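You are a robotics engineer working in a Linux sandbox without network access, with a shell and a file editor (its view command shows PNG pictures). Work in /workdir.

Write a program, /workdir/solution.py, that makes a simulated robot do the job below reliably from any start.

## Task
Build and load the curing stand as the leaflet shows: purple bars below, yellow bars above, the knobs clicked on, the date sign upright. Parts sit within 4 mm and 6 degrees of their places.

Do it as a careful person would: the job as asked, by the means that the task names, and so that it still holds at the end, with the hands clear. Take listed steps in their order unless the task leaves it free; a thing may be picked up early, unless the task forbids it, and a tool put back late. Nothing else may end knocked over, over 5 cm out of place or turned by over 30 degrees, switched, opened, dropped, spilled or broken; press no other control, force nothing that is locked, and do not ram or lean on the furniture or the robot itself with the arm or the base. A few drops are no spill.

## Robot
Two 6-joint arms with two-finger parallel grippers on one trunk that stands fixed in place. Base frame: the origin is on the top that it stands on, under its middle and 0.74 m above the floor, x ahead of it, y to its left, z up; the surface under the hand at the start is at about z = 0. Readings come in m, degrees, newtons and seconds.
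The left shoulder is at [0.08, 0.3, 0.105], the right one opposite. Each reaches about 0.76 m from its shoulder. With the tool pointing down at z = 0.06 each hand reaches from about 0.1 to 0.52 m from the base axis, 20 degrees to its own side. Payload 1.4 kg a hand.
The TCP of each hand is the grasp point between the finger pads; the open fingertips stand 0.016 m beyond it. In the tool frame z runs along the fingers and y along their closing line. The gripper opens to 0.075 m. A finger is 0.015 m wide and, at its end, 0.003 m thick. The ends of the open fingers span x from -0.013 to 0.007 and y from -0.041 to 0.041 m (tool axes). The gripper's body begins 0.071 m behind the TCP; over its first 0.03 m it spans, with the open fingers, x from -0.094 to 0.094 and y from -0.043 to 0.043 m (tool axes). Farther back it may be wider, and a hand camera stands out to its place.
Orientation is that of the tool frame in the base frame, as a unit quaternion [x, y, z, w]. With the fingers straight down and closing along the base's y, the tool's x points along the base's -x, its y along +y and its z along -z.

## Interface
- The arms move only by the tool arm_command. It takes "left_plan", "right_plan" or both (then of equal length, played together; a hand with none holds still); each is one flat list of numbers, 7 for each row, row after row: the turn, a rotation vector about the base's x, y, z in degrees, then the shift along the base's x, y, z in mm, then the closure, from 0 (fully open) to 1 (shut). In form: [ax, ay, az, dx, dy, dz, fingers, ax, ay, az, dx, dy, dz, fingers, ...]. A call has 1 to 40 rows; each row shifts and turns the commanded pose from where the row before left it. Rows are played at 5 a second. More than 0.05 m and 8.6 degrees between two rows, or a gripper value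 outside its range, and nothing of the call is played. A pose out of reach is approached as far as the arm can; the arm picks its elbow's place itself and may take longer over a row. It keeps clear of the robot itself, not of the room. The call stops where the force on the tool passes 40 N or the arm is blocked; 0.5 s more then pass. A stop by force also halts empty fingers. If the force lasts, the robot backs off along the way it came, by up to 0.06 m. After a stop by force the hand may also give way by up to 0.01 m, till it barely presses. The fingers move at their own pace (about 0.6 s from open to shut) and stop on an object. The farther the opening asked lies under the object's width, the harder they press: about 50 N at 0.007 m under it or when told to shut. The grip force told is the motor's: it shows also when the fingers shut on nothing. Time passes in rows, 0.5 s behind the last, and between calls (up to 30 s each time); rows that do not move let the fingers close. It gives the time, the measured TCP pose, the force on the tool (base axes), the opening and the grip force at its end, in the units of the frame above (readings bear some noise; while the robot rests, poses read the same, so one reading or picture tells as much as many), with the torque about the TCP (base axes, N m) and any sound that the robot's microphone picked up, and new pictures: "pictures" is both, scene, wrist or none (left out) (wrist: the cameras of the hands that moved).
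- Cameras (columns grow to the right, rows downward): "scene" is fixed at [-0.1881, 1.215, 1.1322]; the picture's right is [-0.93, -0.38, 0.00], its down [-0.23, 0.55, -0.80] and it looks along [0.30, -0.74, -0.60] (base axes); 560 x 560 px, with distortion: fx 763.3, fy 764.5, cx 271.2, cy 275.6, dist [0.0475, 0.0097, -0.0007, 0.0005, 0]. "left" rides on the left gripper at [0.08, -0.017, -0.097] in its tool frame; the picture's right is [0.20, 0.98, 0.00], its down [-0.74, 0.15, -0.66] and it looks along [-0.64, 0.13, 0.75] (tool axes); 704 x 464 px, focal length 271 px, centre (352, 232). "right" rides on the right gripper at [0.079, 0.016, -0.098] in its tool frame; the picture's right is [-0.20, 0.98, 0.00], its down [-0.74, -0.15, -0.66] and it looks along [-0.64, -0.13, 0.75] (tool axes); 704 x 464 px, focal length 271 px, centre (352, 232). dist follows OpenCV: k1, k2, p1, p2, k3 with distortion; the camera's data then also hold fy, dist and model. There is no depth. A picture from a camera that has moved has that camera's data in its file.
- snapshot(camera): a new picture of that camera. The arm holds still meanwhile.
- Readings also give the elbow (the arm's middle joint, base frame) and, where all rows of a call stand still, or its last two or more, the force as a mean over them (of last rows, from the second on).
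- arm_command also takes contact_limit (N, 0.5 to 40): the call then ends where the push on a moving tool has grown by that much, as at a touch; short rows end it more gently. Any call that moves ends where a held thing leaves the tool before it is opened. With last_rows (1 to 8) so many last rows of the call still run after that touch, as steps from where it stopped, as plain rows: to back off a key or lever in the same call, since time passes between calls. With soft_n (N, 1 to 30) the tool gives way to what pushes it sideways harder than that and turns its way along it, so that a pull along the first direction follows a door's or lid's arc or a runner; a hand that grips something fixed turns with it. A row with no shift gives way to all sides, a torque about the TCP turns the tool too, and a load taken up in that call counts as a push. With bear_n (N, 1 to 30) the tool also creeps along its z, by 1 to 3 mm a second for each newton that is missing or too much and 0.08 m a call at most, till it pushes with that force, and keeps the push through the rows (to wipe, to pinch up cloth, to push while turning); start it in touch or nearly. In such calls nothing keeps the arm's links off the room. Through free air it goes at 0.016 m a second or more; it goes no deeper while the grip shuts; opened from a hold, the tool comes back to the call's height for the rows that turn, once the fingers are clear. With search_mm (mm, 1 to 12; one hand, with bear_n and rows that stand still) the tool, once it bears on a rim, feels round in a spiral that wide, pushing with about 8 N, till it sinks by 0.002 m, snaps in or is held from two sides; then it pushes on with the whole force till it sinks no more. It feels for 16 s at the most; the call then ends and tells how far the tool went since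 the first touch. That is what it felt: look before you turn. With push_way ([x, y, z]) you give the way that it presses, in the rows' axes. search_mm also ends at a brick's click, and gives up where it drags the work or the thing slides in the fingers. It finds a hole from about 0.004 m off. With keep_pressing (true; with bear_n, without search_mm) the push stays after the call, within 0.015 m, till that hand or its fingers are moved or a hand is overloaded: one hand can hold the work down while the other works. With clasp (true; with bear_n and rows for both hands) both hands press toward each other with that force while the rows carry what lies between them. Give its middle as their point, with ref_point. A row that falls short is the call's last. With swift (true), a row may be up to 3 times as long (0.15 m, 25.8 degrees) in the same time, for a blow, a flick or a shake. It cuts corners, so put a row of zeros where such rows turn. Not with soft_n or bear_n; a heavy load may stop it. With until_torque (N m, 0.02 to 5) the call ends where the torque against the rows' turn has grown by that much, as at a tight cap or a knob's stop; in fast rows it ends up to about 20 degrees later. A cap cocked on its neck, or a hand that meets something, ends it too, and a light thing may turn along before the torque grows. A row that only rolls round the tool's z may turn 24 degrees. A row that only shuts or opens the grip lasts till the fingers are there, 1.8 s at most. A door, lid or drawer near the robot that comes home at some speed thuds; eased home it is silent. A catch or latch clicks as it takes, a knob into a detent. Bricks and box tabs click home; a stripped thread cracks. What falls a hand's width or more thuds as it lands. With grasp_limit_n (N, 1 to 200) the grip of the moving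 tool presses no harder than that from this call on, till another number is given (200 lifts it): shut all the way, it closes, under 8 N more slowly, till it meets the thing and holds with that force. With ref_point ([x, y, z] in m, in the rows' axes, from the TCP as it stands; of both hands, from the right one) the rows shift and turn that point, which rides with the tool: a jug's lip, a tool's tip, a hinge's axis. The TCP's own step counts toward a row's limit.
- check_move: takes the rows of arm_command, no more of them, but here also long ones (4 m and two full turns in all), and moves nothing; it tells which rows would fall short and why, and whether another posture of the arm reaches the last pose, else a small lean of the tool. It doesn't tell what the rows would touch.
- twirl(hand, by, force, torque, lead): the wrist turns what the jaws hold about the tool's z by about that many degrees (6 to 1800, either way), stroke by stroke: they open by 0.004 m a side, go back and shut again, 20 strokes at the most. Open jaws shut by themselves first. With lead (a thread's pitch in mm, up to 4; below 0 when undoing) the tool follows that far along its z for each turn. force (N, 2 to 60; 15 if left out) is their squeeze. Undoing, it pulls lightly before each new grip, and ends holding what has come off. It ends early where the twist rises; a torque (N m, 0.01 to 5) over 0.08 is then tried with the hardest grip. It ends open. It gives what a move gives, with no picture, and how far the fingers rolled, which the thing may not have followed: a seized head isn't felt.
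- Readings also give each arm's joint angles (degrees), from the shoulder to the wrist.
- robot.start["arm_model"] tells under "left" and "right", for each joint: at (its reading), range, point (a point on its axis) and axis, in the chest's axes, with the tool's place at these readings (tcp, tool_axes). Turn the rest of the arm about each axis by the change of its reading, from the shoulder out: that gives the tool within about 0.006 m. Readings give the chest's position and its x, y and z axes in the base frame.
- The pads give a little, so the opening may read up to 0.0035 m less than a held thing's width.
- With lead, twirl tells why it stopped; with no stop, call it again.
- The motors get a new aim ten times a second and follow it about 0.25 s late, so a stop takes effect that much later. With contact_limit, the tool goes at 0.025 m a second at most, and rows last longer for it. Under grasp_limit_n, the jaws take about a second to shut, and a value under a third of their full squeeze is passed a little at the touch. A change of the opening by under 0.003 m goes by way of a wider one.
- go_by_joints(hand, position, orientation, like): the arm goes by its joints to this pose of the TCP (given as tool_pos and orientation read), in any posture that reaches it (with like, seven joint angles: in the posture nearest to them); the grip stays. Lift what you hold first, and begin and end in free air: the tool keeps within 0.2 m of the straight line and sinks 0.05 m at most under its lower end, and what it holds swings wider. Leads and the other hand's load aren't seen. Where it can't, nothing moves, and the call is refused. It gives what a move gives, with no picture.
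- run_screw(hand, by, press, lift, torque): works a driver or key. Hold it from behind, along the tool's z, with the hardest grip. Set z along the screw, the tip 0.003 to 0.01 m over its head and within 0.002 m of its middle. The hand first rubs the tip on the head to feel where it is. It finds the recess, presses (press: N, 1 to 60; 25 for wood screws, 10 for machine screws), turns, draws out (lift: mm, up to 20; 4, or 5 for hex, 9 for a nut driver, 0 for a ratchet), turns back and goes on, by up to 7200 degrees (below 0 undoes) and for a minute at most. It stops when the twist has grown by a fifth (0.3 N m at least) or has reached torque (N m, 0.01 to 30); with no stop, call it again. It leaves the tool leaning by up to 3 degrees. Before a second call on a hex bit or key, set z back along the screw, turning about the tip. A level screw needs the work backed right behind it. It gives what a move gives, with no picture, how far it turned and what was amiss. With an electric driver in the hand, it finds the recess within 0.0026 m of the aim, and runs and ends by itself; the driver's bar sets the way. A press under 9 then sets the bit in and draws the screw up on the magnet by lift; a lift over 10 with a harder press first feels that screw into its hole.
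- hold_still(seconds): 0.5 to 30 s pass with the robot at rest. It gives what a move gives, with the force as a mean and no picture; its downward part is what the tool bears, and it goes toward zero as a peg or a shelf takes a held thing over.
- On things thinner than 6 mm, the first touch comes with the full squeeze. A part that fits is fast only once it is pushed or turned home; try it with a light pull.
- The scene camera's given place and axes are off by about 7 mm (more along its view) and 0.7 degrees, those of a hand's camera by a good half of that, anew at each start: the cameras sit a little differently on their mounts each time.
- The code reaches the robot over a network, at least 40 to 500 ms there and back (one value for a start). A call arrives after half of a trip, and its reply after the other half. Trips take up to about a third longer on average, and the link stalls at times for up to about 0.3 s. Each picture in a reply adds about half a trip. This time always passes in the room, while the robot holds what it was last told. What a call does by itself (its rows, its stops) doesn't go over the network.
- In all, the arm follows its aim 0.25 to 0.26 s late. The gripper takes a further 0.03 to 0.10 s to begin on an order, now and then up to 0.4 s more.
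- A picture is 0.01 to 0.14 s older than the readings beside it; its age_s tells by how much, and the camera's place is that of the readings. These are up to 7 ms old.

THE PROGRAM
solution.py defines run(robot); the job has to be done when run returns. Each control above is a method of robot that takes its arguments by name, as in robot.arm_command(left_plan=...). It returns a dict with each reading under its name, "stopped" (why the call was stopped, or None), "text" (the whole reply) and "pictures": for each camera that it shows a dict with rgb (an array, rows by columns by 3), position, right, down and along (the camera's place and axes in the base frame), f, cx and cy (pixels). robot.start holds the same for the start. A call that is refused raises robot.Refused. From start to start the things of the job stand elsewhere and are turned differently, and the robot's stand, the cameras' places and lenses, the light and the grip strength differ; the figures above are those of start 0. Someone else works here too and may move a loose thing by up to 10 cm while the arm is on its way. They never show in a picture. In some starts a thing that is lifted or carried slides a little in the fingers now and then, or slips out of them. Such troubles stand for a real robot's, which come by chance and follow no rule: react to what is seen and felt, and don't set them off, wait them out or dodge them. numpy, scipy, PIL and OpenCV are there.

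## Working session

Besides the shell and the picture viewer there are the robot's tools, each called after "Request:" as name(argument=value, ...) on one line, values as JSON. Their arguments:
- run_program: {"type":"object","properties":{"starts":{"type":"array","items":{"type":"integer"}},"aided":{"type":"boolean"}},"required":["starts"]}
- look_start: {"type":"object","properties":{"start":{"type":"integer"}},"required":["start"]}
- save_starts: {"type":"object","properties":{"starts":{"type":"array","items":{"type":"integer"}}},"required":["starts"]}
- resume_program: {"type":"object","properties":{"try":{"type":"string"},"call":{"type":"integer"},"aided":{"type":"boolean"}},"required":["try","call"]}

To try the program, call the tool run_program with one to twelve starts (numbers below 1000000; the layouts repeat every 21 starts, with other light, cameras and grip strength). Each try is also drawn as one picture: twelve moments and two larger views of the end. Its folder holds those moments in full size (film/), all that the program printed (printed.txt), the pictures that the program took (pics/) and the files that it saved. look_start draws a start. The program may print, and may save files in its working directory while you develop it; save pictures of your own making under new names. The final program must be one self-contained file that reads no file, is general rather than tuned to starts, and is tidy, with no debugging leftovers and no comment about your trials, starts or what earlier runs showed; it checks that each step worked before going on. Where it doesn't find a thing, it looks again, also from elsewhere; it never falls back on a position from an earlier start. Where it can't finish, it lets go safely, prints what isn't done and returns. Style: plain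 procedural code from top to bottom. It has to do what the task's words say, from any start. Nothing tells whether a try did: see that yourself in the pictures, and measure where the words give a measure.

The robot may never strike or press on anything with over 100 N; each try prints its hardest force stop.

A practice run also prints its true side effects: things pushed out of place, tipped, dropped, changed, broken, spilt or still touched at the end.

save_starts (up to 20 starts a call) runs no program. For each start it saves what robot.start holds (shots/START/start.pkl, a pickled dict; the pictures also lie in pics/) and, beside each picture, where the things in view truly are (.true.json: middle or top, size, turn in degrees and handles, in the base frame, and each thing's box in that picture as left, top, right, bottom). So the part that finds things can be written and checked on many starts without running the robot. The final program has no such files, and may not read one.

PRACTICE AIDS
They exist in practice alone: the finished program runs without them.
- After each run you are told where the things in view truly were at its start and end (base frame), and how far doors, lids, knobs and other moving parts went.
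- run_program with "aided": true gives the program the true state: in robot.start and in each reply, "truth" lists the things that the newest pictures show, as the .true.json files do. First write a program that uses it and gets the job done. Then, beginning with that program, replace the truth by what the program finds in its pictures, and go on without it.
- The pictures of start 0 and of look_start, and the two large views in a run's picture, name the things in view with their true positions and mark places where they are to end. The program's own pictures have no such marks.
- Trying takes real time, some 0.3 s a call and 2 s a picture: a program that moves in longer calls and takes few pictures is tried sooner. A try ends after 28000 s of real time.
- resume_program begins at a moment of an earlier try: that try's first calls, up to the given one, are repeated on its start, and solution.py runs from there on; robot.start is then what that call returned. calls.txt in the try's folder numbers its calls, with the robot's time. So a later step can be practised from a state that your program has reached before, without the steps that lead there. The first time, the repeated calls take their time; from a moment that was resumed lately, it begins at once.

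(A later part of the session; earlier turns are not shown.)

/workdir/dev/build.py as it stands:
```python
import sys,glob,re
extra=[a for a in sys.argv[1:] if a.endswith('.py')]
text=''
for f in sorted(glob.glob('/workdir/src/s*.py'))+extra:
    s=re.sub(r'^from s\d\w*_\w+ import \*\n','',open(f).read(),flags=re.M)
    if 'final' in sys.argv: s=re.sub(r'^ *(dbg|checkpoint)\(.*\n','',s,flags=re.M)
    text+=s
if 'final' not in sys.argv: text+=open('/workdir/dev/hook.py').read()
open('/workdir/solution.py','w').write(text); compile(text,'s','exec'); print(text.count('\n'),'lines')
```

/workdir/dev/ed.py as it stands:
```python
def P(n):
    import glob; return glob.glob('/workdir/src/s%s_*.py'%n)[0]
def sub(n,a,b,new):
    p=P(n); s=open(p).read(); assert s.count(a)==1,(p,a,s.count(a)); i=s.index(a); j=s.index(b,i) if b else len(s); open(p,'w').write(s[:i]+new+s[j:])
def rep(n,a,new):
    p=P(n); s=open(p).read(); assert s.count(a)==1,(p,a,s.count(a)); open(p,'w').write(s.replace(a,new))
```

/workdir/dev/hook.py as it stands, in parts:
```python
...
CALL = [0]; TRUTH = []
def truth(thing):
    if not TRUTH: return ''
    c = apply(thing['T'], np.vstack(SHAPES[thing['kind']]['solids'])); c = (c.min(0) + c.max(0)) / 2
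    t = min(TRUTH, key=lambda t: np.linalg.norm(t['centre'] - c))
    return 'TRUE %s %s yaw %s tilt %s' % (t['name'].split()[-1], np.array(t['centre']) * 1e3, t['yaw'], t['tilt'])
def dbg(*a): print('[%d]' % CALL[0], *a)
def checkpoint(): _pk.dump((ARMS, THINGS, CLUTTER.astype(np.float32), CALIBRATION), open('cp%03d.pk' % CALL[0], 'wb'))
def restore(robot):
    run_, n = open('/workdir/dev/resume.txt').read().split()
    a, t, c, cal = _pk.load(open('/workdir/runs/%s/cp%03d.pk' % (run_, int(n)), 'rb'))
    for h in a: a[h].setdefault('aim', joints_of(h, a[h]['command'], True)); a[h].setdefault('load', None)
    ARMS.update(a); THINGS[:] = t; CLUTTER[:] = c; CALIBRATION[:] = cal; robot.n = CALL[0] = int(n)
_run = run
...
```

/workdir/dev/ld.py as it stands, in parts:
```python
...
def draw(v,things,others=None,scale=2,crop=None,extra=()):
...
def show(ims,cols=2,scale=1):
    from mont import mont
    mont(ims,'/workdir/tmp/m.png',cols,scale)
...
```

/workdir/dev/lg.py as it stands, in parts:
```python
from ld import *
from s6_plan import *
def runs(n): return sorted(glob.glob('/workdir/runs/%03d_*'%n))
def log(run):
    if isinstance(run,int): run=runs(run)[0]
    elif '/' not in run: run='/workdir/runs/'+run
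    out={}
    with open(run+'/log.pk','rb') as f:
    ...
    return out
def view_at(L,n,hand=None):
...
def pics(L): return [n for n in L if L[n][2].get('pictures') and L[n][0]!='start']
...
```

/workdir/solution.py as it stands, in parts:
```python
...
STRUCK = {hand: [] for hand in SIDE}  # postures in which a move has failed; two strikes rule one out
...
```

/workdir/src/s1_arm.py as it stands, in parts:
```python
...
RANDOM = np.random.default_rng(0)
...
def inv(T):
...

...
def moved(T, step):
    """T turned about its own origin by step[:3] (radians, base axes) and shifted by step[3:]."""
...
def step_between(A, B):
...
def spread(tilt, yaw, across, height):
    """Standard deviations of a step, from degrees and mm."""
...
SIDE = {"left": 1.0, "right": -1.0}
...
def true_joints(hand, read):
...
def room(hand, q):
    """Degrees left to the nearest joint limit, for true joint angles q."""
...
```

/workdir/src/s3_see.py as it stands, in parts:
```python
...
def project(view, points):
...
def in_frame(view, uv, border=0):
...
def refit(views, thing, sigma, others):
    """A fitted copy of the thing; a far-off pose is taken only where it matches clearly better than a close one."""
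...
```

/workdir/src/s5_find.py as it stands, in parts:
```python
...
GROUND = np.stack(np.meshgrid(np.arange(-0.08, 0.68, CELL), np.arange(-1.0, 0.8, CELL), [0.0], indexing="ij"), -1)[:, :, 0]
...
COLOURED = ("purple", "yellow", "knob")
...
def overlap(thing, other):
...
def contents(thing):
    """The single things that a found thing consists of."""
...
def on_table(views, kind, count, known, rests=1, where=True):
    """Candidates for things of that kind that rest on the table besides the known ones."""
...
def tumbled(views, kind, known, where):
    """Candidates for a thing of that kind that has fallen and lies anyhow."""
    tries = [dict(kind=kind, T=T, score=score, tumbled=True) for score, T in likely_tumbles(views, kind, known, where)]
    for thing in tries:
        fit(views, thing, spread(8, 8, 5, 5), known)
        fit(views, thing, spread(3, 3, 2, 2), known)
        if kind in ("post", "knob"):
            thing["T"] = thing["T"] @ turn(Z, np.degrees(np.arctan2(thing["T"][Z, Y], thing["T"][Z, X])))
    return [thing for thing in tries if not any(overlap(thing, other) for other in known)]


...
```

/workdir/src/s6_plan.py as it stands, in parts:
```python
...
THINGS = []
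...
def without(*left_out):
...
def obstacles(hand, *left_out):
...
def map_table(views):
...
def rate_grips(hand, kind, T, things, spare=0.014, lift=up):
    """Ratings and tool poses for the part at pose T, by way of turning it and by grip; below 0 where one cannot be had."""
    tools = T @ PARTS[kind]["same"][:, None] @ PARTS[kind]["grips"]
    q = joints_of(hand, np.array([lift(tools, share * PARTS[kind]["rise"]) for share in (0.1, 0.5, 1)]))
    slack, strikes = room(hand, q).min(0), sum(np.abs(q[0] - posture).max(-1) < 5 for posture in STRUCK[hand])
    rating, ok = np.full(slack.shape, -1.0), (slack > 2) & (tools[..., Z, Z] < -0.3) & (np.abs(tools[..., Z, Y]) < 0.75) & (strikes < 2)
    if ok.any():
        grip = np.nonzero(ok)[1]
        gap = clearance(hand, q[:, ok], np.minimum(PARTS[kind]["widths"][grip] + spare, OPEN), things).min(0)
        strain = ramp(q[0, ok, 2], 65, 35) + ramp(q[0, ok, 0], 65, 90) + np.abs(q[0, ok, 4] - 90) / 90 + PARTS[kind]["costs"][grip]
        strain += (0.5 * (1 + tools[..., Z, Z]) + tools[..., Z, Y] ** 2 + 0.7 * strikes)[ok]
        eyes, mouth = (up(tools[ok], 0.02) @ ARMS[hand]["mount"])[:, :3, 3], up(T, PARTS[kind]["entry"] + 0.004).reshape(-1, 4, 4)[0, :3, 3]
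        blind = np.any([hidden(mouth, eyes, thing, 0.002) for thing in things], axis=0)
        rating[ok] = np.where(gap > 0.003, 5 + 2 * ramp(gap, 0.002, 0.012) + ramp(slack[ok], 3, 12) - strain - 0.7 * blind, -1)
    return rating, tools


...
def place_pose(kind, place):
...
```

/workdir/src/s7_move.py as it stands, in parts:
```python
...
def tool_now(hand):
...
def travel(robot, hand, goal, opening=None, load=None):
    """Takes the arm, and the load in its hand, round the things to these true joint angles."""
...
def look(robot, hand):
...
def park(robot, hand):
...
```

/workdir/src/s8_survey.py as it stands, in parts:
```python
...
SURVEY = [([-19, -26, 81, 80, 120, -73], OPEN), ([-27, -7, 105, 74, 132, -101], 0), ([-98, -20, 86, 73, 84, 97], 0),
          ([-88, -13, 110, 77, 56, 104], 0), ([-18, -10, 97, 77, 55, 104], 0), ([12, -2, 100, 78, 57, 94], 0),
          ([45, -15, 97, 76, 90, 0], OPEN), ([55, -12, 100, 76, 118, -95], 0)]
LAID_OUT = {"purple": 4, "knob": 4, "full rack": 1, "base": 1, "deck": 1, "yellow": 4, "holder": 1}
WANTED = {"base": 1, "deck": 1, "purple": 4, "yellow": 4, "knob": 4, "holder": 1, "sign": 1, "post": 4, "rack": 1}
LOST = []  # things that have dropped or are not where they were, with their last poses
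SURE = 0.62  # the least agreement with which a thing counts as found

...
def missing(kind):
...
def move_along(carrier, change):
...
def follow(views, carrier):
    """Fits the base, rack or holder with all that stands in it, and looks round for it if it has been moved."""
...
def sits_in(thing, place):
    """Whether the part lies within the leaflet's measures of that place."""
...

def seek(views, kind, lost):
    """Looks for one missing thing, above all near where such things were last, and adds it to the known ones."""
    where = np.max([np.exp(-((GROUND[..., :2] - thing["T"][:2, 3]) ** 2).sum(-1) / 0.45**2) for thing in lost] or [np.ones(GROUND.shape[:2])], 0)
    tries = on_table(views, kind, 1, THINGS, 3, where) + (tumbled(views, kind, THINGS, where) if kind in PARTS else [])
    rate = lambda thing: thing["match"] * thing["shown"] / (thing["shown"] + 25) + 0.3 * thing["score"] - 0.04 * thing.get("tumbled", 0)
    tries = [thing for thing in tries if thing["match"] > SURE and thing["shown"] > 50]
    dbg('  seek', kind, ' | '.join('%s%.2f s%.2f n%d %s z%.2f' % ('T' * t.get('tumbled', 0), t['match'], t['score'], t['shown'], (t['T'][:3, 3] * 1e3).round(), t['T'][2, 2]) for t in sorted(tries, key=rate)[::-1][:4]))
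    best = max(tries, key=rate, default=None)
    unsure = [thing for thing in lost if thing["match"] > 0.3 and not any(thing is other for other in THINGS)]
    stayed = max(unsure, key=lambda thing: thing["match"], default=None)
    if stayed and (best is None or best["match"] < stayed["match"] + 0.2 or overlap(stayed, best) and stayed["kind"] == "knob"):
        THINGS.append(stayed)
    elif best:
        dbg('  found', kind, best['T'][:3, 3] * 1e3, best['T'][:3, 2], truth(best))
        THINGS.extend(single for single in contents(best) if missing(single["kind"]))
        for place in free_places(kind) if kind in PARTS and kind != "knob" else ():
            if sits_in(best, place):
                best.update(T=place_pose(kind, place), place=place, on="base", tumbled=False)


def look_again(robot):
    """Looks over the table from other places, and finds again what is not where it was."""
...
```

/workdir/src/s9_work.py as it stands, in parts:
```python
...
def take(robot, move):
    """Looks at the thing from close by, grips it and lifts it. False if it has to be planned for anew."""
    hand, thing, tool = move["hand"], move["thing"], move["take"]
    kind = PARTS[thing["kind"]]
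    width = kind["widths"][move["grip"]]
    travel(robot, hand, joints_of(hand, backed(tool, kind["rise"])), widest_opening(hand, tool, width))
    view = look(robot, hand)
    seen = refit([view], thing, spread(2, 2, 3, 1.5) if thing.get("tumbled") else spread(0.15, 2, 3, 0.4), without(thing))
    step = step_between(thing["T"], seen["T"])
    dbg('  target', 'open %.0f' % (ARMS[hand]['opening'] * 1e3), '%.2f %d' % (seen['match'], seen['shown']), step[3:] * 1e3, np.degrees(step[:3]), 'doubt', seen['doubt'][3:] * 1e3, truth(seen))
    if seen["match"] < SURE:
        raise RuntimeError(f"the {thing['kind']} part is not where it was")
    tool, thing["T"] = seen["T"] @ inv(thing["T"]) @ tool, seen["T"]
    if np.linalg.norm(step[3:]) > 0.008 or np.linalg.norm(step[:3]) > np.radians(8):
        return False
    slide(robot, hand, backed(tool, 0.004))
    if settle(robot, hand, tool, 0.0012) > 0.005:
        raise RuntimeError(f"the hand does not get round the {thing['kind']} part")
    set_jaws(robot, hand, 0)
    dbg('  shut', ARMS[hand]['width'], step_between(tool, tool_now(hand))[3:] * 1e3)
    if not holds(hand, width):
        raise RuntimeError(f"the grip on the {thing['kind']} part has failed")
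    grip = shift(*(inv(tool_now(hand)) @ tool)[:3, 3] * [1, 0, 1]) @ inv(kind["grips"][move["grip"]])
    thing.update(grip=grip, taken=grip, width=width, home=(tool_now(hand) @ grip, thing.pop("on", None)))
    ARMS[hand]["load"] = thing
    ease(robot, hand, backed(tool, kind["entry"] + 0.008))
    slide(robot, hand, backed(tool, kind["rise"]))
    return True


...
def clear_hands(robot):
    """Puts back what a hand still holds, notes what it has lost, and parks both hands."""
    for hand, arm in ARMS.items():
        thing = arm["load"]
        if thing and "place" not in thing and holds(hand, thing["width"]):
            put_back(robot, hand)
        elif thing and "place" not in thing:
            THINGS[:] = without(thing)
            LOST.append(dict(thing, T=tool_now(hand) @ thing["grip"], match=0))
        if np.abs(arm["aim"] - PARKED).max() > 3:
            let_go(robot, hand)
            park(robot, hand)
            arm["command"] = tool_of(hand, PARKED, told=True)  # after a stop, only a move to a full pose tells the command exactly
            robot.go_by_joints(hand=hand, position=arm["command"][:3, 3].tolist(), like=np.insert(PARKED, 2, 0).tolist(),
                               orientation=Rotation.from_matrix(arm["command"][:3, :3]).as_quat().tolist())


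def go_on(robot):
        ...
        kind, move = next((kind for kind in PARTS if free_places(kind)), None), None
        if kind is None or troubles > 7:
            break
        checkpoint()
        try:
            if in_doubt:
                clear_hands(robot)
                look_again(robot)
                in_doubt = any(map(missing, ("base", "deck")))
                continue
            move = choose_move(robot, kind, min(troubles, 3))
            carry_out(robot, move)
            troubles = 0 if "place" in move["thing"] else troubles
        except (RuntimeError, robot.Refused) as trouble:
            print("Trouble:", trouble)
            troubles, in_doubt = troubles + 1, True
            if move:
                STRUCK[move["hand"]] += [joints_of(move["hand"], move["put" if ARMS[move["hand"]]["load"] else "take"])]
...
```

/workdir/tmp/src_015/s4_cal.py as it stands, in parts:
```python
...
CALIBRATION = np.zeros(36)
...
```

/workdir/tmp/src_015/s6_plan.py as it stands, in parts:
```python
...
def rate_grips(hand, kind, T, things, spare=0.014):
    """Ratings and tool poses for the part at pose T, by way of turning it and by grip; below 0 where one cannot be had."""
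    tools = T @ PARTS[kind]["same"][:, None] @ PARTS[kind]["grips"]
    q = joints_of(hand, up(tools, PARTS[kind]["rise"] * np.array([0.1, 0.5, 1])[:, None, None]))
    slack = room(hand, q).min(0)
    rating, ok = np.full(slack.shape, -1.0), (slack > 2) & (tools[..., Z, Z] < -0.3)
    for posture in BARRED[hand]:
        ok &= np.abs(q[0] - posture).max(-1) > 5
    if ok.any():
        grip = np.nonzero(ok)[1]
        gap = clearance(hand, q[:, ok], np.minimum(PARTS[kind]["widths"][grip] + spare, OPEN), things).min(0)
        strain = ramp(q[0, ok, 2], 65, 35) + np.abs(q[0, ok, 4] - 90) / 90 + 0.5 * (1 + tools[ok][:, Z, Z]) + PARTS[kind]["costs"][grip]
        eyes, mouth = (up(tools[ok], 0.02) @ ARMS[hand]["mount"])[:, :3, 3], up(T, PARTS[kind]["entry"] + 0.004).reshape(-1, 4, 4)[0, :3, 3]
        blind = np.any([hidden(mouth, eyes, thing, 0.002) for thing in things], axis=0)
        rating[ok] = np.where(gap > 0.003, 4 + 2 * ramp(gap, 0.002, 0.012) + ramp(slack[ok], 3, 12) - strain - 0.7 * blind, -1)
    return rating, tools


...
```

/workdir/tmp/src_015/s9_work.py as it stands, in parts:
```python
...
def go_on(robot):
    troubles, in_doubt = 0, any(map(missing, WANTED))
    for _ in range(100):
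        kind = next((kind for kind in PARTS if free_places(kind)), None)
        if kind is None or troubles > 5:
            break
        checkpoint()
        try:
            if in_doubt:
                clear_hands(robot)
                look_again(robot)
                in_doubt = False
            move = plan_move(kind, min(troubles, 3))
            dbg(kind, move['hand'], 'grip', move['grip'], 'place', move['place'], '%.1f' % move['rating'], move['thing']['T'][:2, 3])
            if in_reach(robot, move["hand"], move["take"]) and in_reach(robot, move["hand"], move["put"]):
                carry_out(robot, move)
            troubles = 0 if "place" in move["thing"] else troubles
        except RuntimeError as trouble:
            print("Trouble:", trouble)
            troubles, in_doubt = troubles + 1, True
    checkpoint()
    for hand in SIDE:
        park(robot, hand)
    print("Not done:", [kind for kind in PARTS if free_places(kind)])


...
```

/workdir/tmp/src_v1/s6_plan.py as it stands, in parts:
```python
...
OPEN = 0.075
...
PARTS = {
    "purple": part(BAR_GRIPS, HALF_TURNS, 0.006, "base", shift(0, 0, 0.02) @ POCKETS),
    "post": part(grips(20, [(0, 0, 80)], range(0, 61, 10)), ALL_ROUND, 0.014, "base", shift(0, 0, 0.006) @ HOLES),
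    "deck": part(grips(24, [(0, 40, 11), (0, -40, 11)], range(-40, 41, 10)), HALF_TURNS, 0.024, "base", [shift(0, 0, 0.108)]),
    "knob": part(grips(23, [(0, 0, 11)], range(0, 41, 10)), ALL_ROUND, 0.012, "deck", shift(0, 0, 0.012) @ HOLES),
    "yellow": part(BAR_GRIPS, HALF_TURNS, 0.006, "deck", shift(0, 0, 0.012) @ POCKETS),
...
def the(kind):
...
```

```bash
cd /workdir/dev; cat > la.py <<'E'
# offline replay of look_again on logged views: la.py RUN CALL [lost-kind]
from lg import *
import s8_survey as S
from s8_survey import *
import time
S.dbg=print; S.truth=lambda t:''
def again(run,n,lost=None):
    L=log(run); P=[k for k in pics(L) if n-48<k<=n]
    V=[view_at(L,k) for k in P]; V=[v for v in V if v['C'][2,3]>.25 and v['width']<.002]
    for t in THINGS:
        if 'place' in t: t['on']='base'
        elif t['kind']=='post': t['on']='rack'
        elif t['kind']=='sign': t['on']='holder'
    LOST[:]=[]
    for t in list(THINGS):
        if t['kind']==lost and 'place' not in t and t['T'][2,3]>.08: THINGS[:]=without(t); LOST.append(dict(t,match=0))
    it=iter(V); k=[0]
    def clearance(*a): k[0]+=1; return 1 if k[0]<=len(V) else 0
    S.clearance=clearance; S.travel=S.park=lambda *a:None; S.look=lambda *a:next(it)
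    t=time.time(); look_again(None); print(run,n,len(V),'views','%.0fs'%(time.time()-t),{k:missing(k) for k in WANTED if missing(k)},flush=True)
    return V
if __name__=='__main__':
    for a in sys.argv[1:]:
        a=a.split(','); V=again(a[0],int(a[1]),*a[2:])
E
export OMP_NUM_THREADS=1 OPENBLAS_NUM_THREADS=1
(python la.py 015_start51,597,yellow 015_start53,103,purple 015_start53,221 > ../tmp/j0.txt 2>&1 &) ; python la.py 015_start55,156,purple 015_start55,500 015_start51,88 > ../tmp/j1.txt 2>&1; sleep 20; cat ../tmp/j0.txt ../tmp/j1.txt
```

```text
  follow base 0.84 0.84 [ 0.02  1.73 -0.01]
  follow rack 0.69 0.69 [-3.22  1.48  0.  ]
  follow holder 0.89 0.89 [0.01 0.35 0.  ]
  seek yellow T0.96 s0.57 n385 [ 319. -492.   14.] z0.04 | T0.96 s0.56 n386 [ 319. -492.   14.] z-0.05 | T0.96 s0.55 n385 [ 319. -492.   14.] z0.04 | 0.88 s0.54 n378 [ 320. -492.   12.] z0.00
  found yellow [ 318.69 -492.06   13.63] [ 0.16 -0.99  0.04] 
015_start51 597 13 views 30s {}
  follow base 0.87 0.87 [ 0.52 -0.18  0.  ]
  follow rack 0.87 0.87 [ 0.38 -0.36  0.  ]
  follow holder 0.35 0.35 [ 3.18  3.46 -0.  ]
  doubt sign None [284.84 708.45   8.  ] 0.38 245 [1.41 0.18 0.7 ]
  seek purple T0.86 s0.66 n697 [289. 625.  21.] z-0.03 | T0.65 s0.60 n732 [287. 624.  25.] z0.78
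  found purple [289.11 625.09  20.55] [-0.84 -0.55 -0.03] 
  seek sign T0.63 s0.70 n308 [160. 552.   2.] z1.00
  found sign [159.56 552.18   1.87] [-0.03  0.08  1.  ] 
015_start53 103 16 views 39s {}
  follow base 0.82 0.82 [-0.36 -0.78 -0.01]
  follow rack 0.90 0.90 [0.09 0.08 0.  ]
  doubt sign None [286.43 710.85   8.09] 0.50 350 [ 1.67  1.62 -0.51]
  seek purple T0.95 s0.68 n416 [285. 625.  22.] z0.09 | T0.95 s0.68 n416 [285. 625.  22.] z-0.09 | T0.95 s0.68 n416 [285. 625.  22.] z0.09 | T0.95 s0.67 n416 [285. 625.  22.] z0.09
  found purple [285.23 624.68  22.07] [0.86 0.51 0.09] 
  seek holder 
  seek sign T0.64 s0.70 n227 [328. 590.  33.] z-0.25 | 0.64 s0.30 n59 [233. 372.   0.] z1.00
  found sign [328.45 590.39  32.65] [-0.86 -0.44 -0.25] 
015_start53 221 16 views 39s {'holder': 1}
  follow base 0.86 0.86 [-0.86 -1.1   0.01]
  follow rack 0.85 0.85 [ 0.65 -0.14 -0.  ]
  follow holder 0.66 0.66 [-4.59  1.51  0.  ]
  doubt knob None [495.77 240.63   0.  ] 0.24 206 [5.81 8.21 0.25]
  seek purple T0.88 s0.72 n582 [441. 211.  18.] z0.11 | T0.87 s0.71 n594 [441. 211.  18.] z0.12 | T0.87 s0.71 n580 [441. 211.  18.] z0.11 | 0.73 s0.69 n570 [444. 211.  12.] z-0.00
  found purple [441.16 210.71  17.63] [-0.99  0.01  0.11] 
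  seek knob 0.91 s0.72 n191 [507. 264.   0.] z1.00 | T0.86 s0.68 n180 [510. 263.   2.] z0.94 | 0.74 s0.72 n194 [496. 264.  11.] z0.00 | T0.78 s0.67 n209 [500. 258.   5.] z0.61
  found knob [507.41 263.89   0.  ] [-0.  0.  1.] 
015_start55 156 16 views 41s {}
  follow base 0.88 0.88 [-0.02 -0.36  0.  ]
  follow rack 0.82 0.82 [-7.38  0.73 -0.  ]
  follow holder 0.78 0.78 [-4.81 -2.44 -0.  ]
  doubt knob None [100.13 165.12   0.19] 0.00 182 [-1.11 -0.07  0.09]
  seek knob 0.99 s0.76 n182 [ 57. 137.   0.] z1.00 | T0.82 s0.74 n198 [ 62. 140.   2.] z0.81 | T0.79 s0.73 n199 [ 67. 139.   8.] z0.31 | T0.72 s0.73 n204 [ 62. 144.   5.] z0.60
  found knob [ 56.75 137.01   0.  ] [0. 0. 1.] 
015_start55 500 16 views 23s {}
  follow base 0.55 0.78 [-125.78    8.61    0.01]
  follow rack 0.85 0.85 [-0.47 -0.72 -0.  ]
  follow holder 0.72 0.72 [-0.27  0.35  0.  ]
  doubt deck None [ 345.29 -936.7    -0.  ] 0.45 1587 [-0.11  0.41  0.12]
  doubt sign None [470.75  12.29   8.  ] 0.61 373 [-0.05 -0.17 -0.33]
  seek deck 
  seek yellow 0.78 s0.38 n604 [ 611. -398.   30.] z1.00 | T0.69 s0.57 n190 [579. 108.  32.] z0.22
  found yellow [ 611.25 -398.21   29.6 ] [0. 0. 1.] 
  seek sign 
015_start51 88 17 views 78s {}
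```

```bash
cd /workdir/dev; cat > t_o.py <<'E'
from lg import *
L=log('015_start53')
for n in (0,103,221):
    for k in pics(L):
        if n-48<k<=n or n==0 and k<42:
            for t in L[k][2].get('truth',[]):
                if 'sign' in t['name']: print(k,t['centre'],t['yaw'],t['tilt']); break
ims=[]
for n in (103,221):
  P=[k for k in pics(L) if n-48<k<=n]
  for k in P:
    v=view_at(L,k); ts=[t for t in THINGS if t['kind'] in('sign','holder') and t['T'][1,3]>0]
    uv=project(v,ts[0]['T'][:3,3][None])[0]
    if in_frame(v,uv,5): ims.append(cv2.resize(draw(v,ts,scale=4,crop=np.r_[np.maximum(uv-50,0),uv+50]),(400,400)))
print(len(ims)); show(ims,3)
E
python t_o.py
```

```text
6 [0.28, 0.708, 0.031] -82.0 0
8 [0.28, 0.708, 0.031] -82.0 0
12 [0.28, 0.708, 0.031] -82.0 0
14 [0.28, 0.708, 0.031] -82.0 0
16 [0.28, 0.708, 0.031] -82.0 0
18 [0.28, 0.708, 0.031] -82.0 0
21 [0.28, 0.708, 0.031] -82.0 0
23 [0.28, 0.708, 0.031] -82.0 0
27 [0.28, 0.708, 0.031] -82.0 0
29 [0.28, 0.708, 0.031] -82.0 0
33 [0.28, 0.708, 0.031] -82.0 0
35 [0.28, 0.708, 0.031] -82.0 0
37 [0.28, 0.708, 0.031] -82.0 0
39 [0.28, 0.708, 0.031] -82.0 0
64 [0.284, 0.713, 0.031] -81.0 0
66 [0.284, 0.713, 0.031] -81.0 0
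70 [0.284, 0.713, 0.031] -81.0 0
72 [0.284, 0.713, 0.031] -81.0 0
74 [0.284, 0.713, 0.031] -81.0 0
76 [0.284, 0.713, 0.031] -81.0 0
79 [0.284, 0.713, 0.031] -81.0 0
81 [0.284, 0.713, 0.031] -81.0 0
85 [0.284, 0.713, 0.031] -81.0 0
87 [0.284, 0.713, 0.031] -81.0 0
90 [0.284, 0.713, 0.031] -81.0 0
92 [0.284, 0.713, 0.031] -81.0 0
94 [0.284, 0.713, 0.031] -81.0 0
96 [0.284, 0.713, 0.031] -81.0 0
99 [0.284, 0.713, 0.031] -81.0 0
101 [0.284, 0.713, 0.031] -81.0 0
175 [0.283, 0.713, 0.031] -81.0 0
181 [0.283, 0.713, 0.031] -81.0 0
183 [0.283, 0.713, 0.031] -81.0 0
187 [0.283, 0.713, 0.031] -81.0 0
189 [0.283, 0.713, 0.031] -81.0 0
191 [0.283, 0.713, 0.031] -81.0 0
193 [0.283, 0.713, 0.031] -81.0 0
196 [0.283, 0.713, 0.031] -81.0 0
198 [0.283, 0.713, 0.031] -81.0 0
202 [0.283, 0.713, 0.031] -81.0 0
204 [0.283, 0.713, 0.031] -81.0 0
208 [0.283, 0.713, 0.031] -81.0 0
210 [0.283, 0.713, 0.031] -81.0 0
212 [0.283, 0.713, 0.031] -81.0 0
214 [0.283, 0.713, 0.031] -81.0 0
217 [0.283, 0.713, 0.031] -81.0 0
219 [0.283, 0.713, 0.031] -81.0 0
10
```

View /workdir/tmp/m.png

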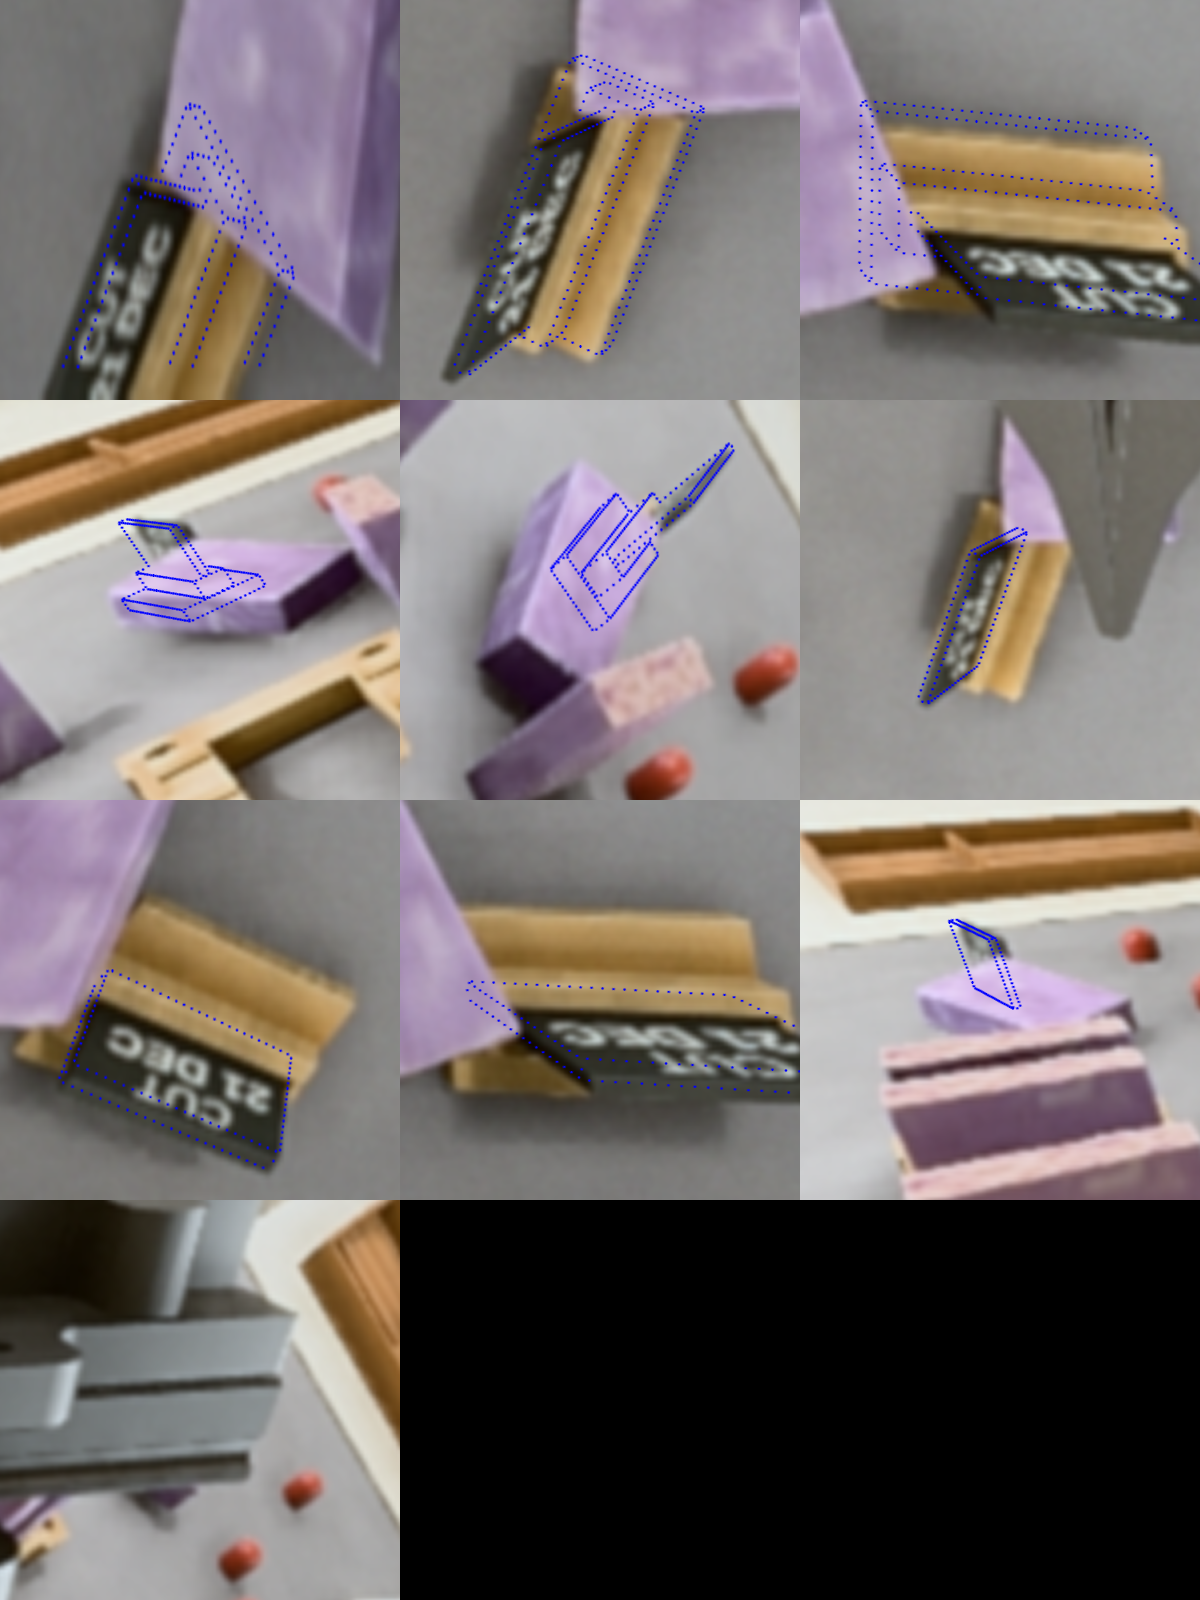

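```bash
cd /workdir/dev; cat > e1.py <<'E'
from ed import *
rep(8,'''WANTED = {"base": 1, "deck": 1, "purple": 4, "yellow": 4, "knob": 4, "holder": 1, "sign": 1, "post": 4, "rack": 1}
LOST = []  # things that have dropped or are not where they were, with their last poses
''','''WANTED = {"base": 1, "purple": 4, "yellow": 4, "knob": 4, "deck": 1, "rack": 1, "post": 4, "holder": 1, "sign": 1}
LAST_SEEN = {}  # for each kind, where a thing that has gone missing was
''')
sub(8,'def seek(',None,'''def lose(thing):
    THINGS[:] = without(thing)
    LAST_SEEN[thing["kind"]] = thing["T"][:2, 3]


def rate_find(thing):
    return thing["match"] * thing["shown"] / (thing["shown"] + 25) + 0.3 * thing["score"] - 0.04 * thing.get("tumbled", 0)


def seek(views, kind):
    """The likeliest thing of that kind besides the known ones, above all near where one went missing; or None."""
    where = np.exp(-((GROUND[..., :2] - LAST_SEEN.get(kind, GROUND[..., :2])) ** 2).sum(-1) / 0.45**2)
    tries = on_table(views, kind, 1, THINGS, 3, where) + (tumbled(views, kind, THINGS, where) if kind in PARTS else [])
    dbg('  seek', kind, ' | '.join('%s%.2f s%.2f n%d %s z%.2f' % ('T' * t.get('tumbled', 0), t['match'], t['score'], t['shown'], (t['T'][:3, 3] * 1e3).round(), t['T'][2, 2]) for t in sorted(tries, key=rate_find)[::-1][:4]))
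    return max((thing for thing in tries if thing["match"] > SURE + 0.05 * (kind not in COLOURED) and thing["shown"] > 50), key=rate_find, default=None)


def adopt(thing):
    """Adds a thing that was found, which may have landed right in a place."""
    kind = thing["kind"]
    dbg('  found', kind, thing['T'][:3, 3] * 1e3, thing['T'][:3, 2], truth(thing))
    THINGS.extend(single for single in contents(thing) if missing(single["kind"]))
    for place in free_places(kind) if kind in PARTS and kind != "knob" and not missing(PARTS[kind]["anchor"]) else ():
        if sits_in(thing, place):
            thing.update(T=place_pose(kind, place), place=place, on="base", tumbled=False)


def recheck(views, thing):
    """Keeps a part that the views bear out, or else takes a clearly better find for it."""
    seen = refit(views, thing, spread(0.3, 1, 1.5, 0.6), without(thing))
    if seen["match"] < SURE and seen["shown"] > 30:
        dbg('  doubt', thing['kind'], thing.get('place'), thing['T'][:3, 3] * 1e3, '%.2f %d' % (seen['match'], seen['shown']), step_between(thing['T'], seen['T'])[3:] * 1e3)
        lose(thing)
        found = seek(views, thing["kind"])
        clicked = found and thing["kind"] == "knob" and "place" in thing and overlap(thing, found)
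        if found and found["match"] > seen["match"] + 0.2 and not clicked:
            adopt(found)
        elif clicked or seen["match"] > 0.3:
            THINGS.append(thing)
    elif "on" not in thing:
        thing["T"] = seen["T"]


def look_again(robot):
    """Looks over the table from other places, and finds again what is not where it was."""
    views = []
    for hand in SIDE:
        for read, _ in SURVEY:
            goal = true_joints(hand, read + RANDOM.uniform(-1, 1, 6) * [10, 4, 4, 5, 10, 10])
            if clearance(hand, goal, OPEN, obstacles(hand)) > 0.025:
                travel(robot, hand, goal, 0)
                views.append(look(robot, hand))
        park(robot, hand)
    for kind in WANTED:
        known = [thing for thing in THINGS if thing["kind"] == kind]
        while missing(kind) and (found := seek(views, kind)):
            adopt(found)
        for thing in known:
            if kind in PARTS:
                recheck(views, thing)
            else:
                follow(views, thing)
    map_table(views)
    if missing("base") or missing("deck"):
        raise RuntimeError("the base or the deck is not in sight")
''')
rep(9,'''            THINGS[:] = without(thing)
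            LOST.append(dict(thing, T=tool_now(hand) @ thing["grip"], match=0))
''','''            thing["T"] = tool_now(hand) @ thing["grip"]
            lose(thing)
''')
rep(9,'''                in_doubt = any(map(missing, ("base", "deck")))
''','''                in_doubt = False
''')
rep(6,'''    slack, strikes = room(hand, q).min(0), sum(np.abs(q[0] - posture).max(-1) < 5 for posture in STRUCK[hand])
''','''    slack = room(hand, q).min(0)
    strikes = (np.abs(q[0, ..., None, :] - np.reshape(STRUCK[hand], (-1, 6))).max(-1) < 5).sum(-1)
''')
s=open('la.py').read()
s=s.replace("    LOST[:]=[]\n","    LAST_SEEN.clear()\n").replace("THINGS[:]=without(t); LOST.append(dict(t,match=0))","lose(t)")
s=s.replace("    it=iter(V)","""    if lost and lost[0]=='-':
        t=[t for t in THINGS if t['kind']==lost[1:]][-1]; print('removed',t['T'][:3,3]*1e3); lose(t)
    if lost and lost[0]=='+':
        t=the(lost[1:]); print('moved',t['T'][:3,3]*1e3); move_along(t,moved(t['T'],np.r_[0,0,.4,.06,.07,0])@inv(t['T']))
    it=iter(V)""")
open('la.py','w').write(s)
s=open('hook.py').read()
s=s.replace("CLUTTER.astype(np.float32), CALIBRATION)","CLUTTER.astype(np.float32), CALIBRATION, LITTER.astype(np.float32), STRUCK, LAST_SEEN)")
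s=s.replace("a, t, c, cal = _pk","a, t, c, cal, lit, st, ls = _pk").replace("CALIBRATION[:] = cal;","CALIBRATION[:] = cal; LITTER[:] = lit; STRUCK.update(st); LAST_SEEN.update(ls);")
open('hook.py','w').write(s)
E
python e1.py; export OMP_NUM_THREADS=1 OPENBLAS_NUM_THREADS=1
(python la.py 015_start53,103,purple 015_start55,500,-post 015_start55,500,+holder 015_start55,500,+base > ../tmp/j0.txt 2>&1 &) ; python la.py 015_start55,156,purple 015_start55,156,-deck 015_start55,500,-holder 015_start55,500,+rack > ../tmp/j1.txt 2>&1; sleep 20; cat ../tmp/j0.txt ../tmp/j1.txt | cut -c1-200
```

```text
  follow base 0.87 0.87 [ 0.54 -0.23  0.  ]
  seek purple T0.87 s0.67 n681 [289. 625.  21.] z-0.03 | T0.86 s0.69 n678 [289. 625.  21.] z0.03 | T0.87 s0.64 n678 [289. 625.  21.] z-0.03 | T0.86 s0.67 n678 [289. 625.  21.] z0.03
  found purple [289.13 624.89  20.7 ] [-0.84 -0.55 -0.03] 
  follow rack 0.87 0.87 [ 0.38 -0.36  0.  ]
  follow holder 0.61 0.61 [ 3.28  2.8  -0.  ]
  doubt sign None [288.12 711.25   8.  ] 0.45 221 [-1.88 -0.02  0.45]
  seek sign T0.62 s0.67 n308 [159. 551.   2.] z0.99 | T0.52 s0.67 n340 [159. 553.   2.] z1.00 | T0.51 s0.65 n390 [323. 589.  36.] z-0.46 | T0.51 s0.65 n386 [322. 588.  36.] z-0.44
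015_start53 103 16 views 40s {}
removed [ 342.29 -155.13    6.32]
  follow base 0.87 0.87 [-0.03 -0.34  0.  ]
  doubt knob None [100.13 165.12   0.19] 0.00 182 [-1.   -0.07  0.07]
  seek knob 0.99 s0.76 n182 [ 57. 137.   0.] z1.00 | T0.74 s0.76 n213 [ 50. 142.  12.] z-0.49 | T0.67 s0.76 n194 [ 60. 128.   5.] z0.58 | 0.62 s0.76 n194 [ 58. 126.  12.] z0.00
  found knob [ 56.74 137.03   0.  ] [0. 0. 1.] 
  follow rack 0.82 0.82 [-7.38  0.71 -0.  ]
  seek post 0.43 s0.24 n494 [ 318. -582.   10.] z-0.00 | T0.39 s0.39 n579 [ 317. -484.  125.] z-0.22 | 0.37 s0.34 n185 [ 354. -162.   10.] z-0.00 | T0.32 s0.51 n397 [ 340. -194.  216.] z0.05
  follow holder 0.78 0.78 [-4.84 -2.28 -0.  ]
015_start55 500 16 views 33s {'post': 1}
moved [399.15 186.19   0.43]
  follow base 0.88 0.88 [-0.04 -0.37  0.  ]
  doubt knob None [100.13 165.12   0.19] 0.00 182 [-1.15 -0.12  0.09]
  seek knob 0.99 s0.76 n182 [ 57. 137.   0.] z1.00 | T0.99 s0.76 n177 [ 56. 137.   1.] z0.99 | T0.77 s0.77 n175 [ 63. 138.  17.] z-0.89 | 0.63 s0.76 n196 [ 59. 126.  12.] z0.00
  found knob [ 56.74 137.01   0.  ] [0. 0. 1.] 
  follow rack 0.82 0.82 [-7.38  0.72 -0.  ]
  follow holder 0.00 0.80 [-64.8  -72.37  -0.43]
015_start55 500 16 views 25s {}
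moved [302.48 -32.73   0.47]
  follow base 0.14 0.87 [-59.82 -70.26  -0.45]
  doubt knob None [100.13 165.12   0.19] 0.00 182 [-1.07 -0.05  0.09]
  seek knob 0.99 s0.76 n182 [ 57. 137.   0.] z1.00 | T0.99 s0.72 n177 [ 56. 137.   1.] z0.99 | T0.94 s0.73 n182 [ 59. 137.  17.] z-0.99 | T0.87 s0.71 n177 [ 60. 135.  17.] z-0.96
  found knob [ 56.78 137.04   0.  ] [0. 0. 1.] 
  follow rack 0.82 0.82 [-7.39  0.78 -0.  ]
  follow holder 0.79 0.79 [-4.82 -2.32 -0.  ]
015_start55 500 16 views 74s {}
  follow base 0.86 0.86 [-0.86 -1.1   0.01]
  seek purple T0.88 s0.72 n568 [441. 211.  18.] z0.12 | T0.87 s0.71 n567 [441. 211.  18.] z0.12 | T0.87 s0.71 n568 [441. 211.  18.] z0.12 | 0.73 s0.69 n554 [444. 211.  12.] z-0.00
  found purple [441.23 210.61  17.89] [-0.99  0.01  0.12] 
  doubt knob None [495.77 240.63   0.  ] 0.22 168 [2.9  4.56 2.17]
  seek knob 0.91 s0.72 n191 [507. 264.   0.] z1.00 | 0.73 s0.72 n199 [496. 265.  11.] z0.00 | T0.76 s0.67 n214 [497. 267.   8.] z0.35 | T0.76 s0.65 n208 [501. 273.  10.] z0.07
  found knob [507.39 263.85   0.  ] [-0. -0.  1.] 
  follow rack 0.85 0.85 [ 0.64 -0.13 -0.  ]
  follow holder 0.68 0.68 [-4.53  1.5   0.  ]
015_start55 156 16 views 42s {}
removed [ 458.45 -120.12    0.01]
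  follow base 0.86 0.86 [-0.86 -1.1   0.01]
  doubt purple None [439.29 150.12 185.32] 0.01 714 [-1.53 -0.81 -0.29]
  seek purple T0.88 s0.73 n568 [441. 211.  18.] z0.12 | T0.88 s0.72 n568 [441. 211.  18.] z0.12 | T0.87 s0.70 n560 [441. 211.  18.] z0.11 | 0.73 s0.69 n554 [444. 211.  12.] z-0.00
  found purple [441.29 210.62  17.87] [-0.99  0.01  0.12] 
  doubt knob None [495.77 240.63   0.  ] 0.12 159 [ 2.31  2.52 -0.02]
  seek knob 0.91 s0.72 n191 [507. 264.   0.] z1.00 | T0.93 s0.67 n188 [507. 264.   1.] z1.00 | T0.93 s0.67 n188 [507. 264.   1.] z1.00 | T0.91 s0.67 n184 [508. 264.   1.] z0.98
  found knob [507.39 263.85   0.  ] [-0. -0.  1.] 
  seek deck 0.88 s0.65 n5685 [ 458. -120.    0.] z1.00 | T0.89 s0.68 n5666 [ 458. -120.    1.] z1.00 | T0.89 s0.66 n5665 [ 458. -120.    1.] z1.00 | T0.89 s0.58 n5667 [ 458. -120.    1.] z1.00
  found deck [ 458.49 -120.      0.  ] [0. 0. 1.] 
  follow rack 0.85 0.85 [ 0.65 -0.12 -0.  ]
  follow holder 0.68 0.68 [-4.53  1.5   0.  ]
015_start55 156 16 views 62s {}
removed [399.15 186.19   0.43]
  follow base 0.88 0.88 [-0.04 -0.34  0.  ]
  doubt knob None [100.13 165.12   0.19] 0.00 182 [-1.02 -0.07  0.07]
  seek knob 0.99 s0.76 n182 [ 57. 137.   0.] z1.00 | T0.95 s0.72 n183 [ 57. 135.   0.] z0.99 | T0.82 s0.71 n201 [ 48. 135.  10.] z-0.27 | 0.60 s0.76 n195 [ 58. 126.  12.] z0.00
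  found knob [ 56.75 137.01   0.  ] [0. 0. 1.] 
  follow rack 0.82 0.82 [-7.38  0.77 -0.  ]
  seek holder 0.50 s0.57 n782 [394. 184.   0.] z1.00 | 0.55 s0.21 n165 [347. -99.   0.] z1.00 | 0.35 s0.30 n148 [349.  42.  -0.] z1.00 | 0.19 s0.21 n747 [337. 575.  -0.] z1.00
  doubt sign None [394.92 185.23   7.37] 0.38 464 [-4.02 -2.96 -0.55]
  seek sign T0.28 s0.66 n103 [285.  61.  22.] z-0.10 | 0.24 s0.31 n517 [410.  26.   0.] z1.00 | 0.31 s0.30 n58 [306.  62.  -0.] z1.00 | T0.23 s0.40 n311 [349. 193.  60.] z0.86
015_start55 500 16 views 36s {'holder': 1}
moved [ 403.36 -383.92   -0.35]
  follow base 0.88 0.88 [-0.04 -0.38  0.  ]
  doubt knob None [100.13 165.12   0.19] 0.00 182 [-1.1  -0.07  0.09]
  seek knob 0.99 s0.76 n183 [ 57. 137.   0.] z1.00 | T0.98 s0.75 n178 [ 56. 137.   1.] z0.99 | T0.70 s0.74 n189 [ 65. 130.  12.] z-0.11 | 0.61 s0.76 n194 [ 58. 126.  12.] z0.00
  found knob [ 56.76 137.02   0.  ] [0. 0. 1.] 
  follow rack 0.03 0.82 [-67.6  -69.18   0.35]
  follow holder 0.78 0.78 [-4.83 -2.27 -0.  ]
015_start55 500 16 views 27s {}
```

```bash
cd /workdir/dev; cat > e1.py <<'E'
from ed import *
rep(8,'''def seek(views, kind):''','''def seated(views, kind):
    """Candidates for a part that has dropped right into a place, or back into its rack or holder."""
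    seats = [dict(kind=kind, T=place_pose(kind, place), place=place, on="base") for place in free_places(kind)
             if kind != "knob" and not missing(PARTS[kind]["anchor"])]
    for carrier in THINGS:
        seats += contents(dict(carrier, kind=carrier["kind"].replace("rack", "full rack")))[1:]
    seats = [seat for seat in seats if seat["kind"] == kind and not any(overlap(seat, thing) for thing in THINGS if thing["kind"] == kind)]
    return [dict(refit(views, seat, spread(0.3, 1, 1, 0.3), THINGS), score=0.6) for seat in seats]


def seek(views, kind):''')
rep(8,'''(tumbled(views, kind, THINGS, where) if kind in PARTS else [])''','''(tumbled(views, kind, THINGS, where) + seated(views, kind) if kind in PARTS else [])''')
sub(8,'def adopt(','def recheck','''def adopt(thing):
    """Adds a thing that was found; a part that sits in a place counts as placed."""
    kind = thing["kind"]
    dbg('  found', kind, thing['T'][:3, 3] * 1e3, thing['T'][:3, 2], truth(thing))
    for place in free_places(kind) if kind in PARTS and kind != "knob" and not missing(PARTS[kind]["anchor"]) else ():
        if sits_in(thing, place):
            thing.update(T=place_pose(kind, place), place=place, on="base", tumbled=False)
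    THINGS.extend(single for single in contents(thing) if missing(single["kind"]))


''')
sub(8,'    seats = [dict(kind=kind, T=place_pose','    for carrier in THINGS','''    places = free_places(kind) if not missing(PARTS[kind]["anchor"]) else []
    seats = [dict(kind=kind, T=place_pose(kind, place), tumbled=True) for place in places]
''')
rep(5,'''    return [thing for thing in tries if not any(overlap(thing, other) for other in known)]''','''    tries = [thing for thing in tries if kind != "knob" or thing["T"][Z, Z] > -0.4]
    return [thing for thing in tries if not any(overlap(thing, other) for other in known)]''')
rep(9,'''    if seen["match"] < SURE:
        raise RuntimeError(f"the {thing['kind']} part is not where it was")''','''    if seen["match"] < SURE:
        if "on" not in thing:
            lose(thing)
        raise RuntimeError(f"the {thing['kind']} part is not where it was")''')
E
python e1.py; export OMP_NUM_THREADS=1 OPENBLAS_NUM_THREADS=1
(python la.py 015_start55,500,-post 015_start55,156,-post  > ../tmp/j0.txt 2>&1 &) ; python la.py 015_start55,500,-sign 015_start55,500,-purple > ../tmp/j1.txt 2>&1; sleep 20; cat ../tmp/j0.txt ../tmp/j1.txt | grep -v "follow\|knob" | cut -c1-200
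```

```text
removed [ 342.29 -155.13    6.32]
  seek post T0.91 s0.60 n356 [ 343. -155.    6.] z1.00 | T0.42 s0.58 n429 [ 360. -133.   20.] z0.90 | T0.45 s0.37 n599 [ 322. -473.  109.] z-0.08 | T0.42 s0.37 n593 [ 316. -471.  129.] z-0.37
  found post [ 342.56 -155.26    6.29] [-0.   -0.01  1.  ] 
015_start55 500 16 views 36s {}
removed [ 402.75 -309.58    5.99]
  doubt purple None [439.29 150.12 185.32] 0.01 714 [-1.82 -0.79 -0.19]
  seek purple T0.87 s0.70 n568 [441. 211.  18.] z-0.12 | T0.87 s0.71 n561 [441. 211.  18.] z-0.11 | T0.87 s0.71 n567 [441. 211.  18.] z-0.11 | 0.74 s0.69 n554 [444. 211.  12.] z-0.00
  found purple [441.2  210.63  17.86] [ 0.99 -0.01 -0.12] 
  seek post 0.89 s0.60 n652 [ 404. -309.    6.] z1.00 | T0.71 s0.61 n666 [ 402. -310.  134.] z-1.00 | T0.56 s0.60 n763 [ 405. -309.   32.] z1.00 | T0.57 s0.59 n761 [ 405. -309.   32.] z1.00
  found post [ 403.88 -308.98    6.36] [-0. -0.  1.] 
015_start55 156 16 views 57s {}
removed [394.92 185.23   7.37]
  seek sign 0.68 s0.60 n268 [390. 182.   7.] z1.00 | T0.21 s0.61 n220 [322.  79.  29.] z-0.15 | 0.24 s0.31 n515 [409.  25.  -0.] z1.00 | T0.20 s0.44 n387 [383. 159.  57.] z-0.03
  found sign [390.27 182.45   7.4 ] [-0.01 -0.    1.  ] 
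015_start55 500 16 views 35s {}
removed [302.85  -8.74  50.07]
  seek purple T0.94 s0.60 n284 [304. -10.  50.] z1.00 | T0.49 s0.58 n401 [305.  -7.  57.] z0.57 | T0.48 s0.58 n362 [302.  -8.  59.] z0.48 | 0.46 s0.50 n285 [316. -12.  44.] z-0.00
  found purple [304.03  -9.75  50.38] [-0.  0.  1.] 
015_start55 500 16 views 41s {}
```

```bash
cd /workdir/dev; python build.py; (while true; do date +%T; free -m | sed -n 2p; sleep 120; done > ../tmp/mem.txt 2>&1 &)
```

```text
1691 lines
```

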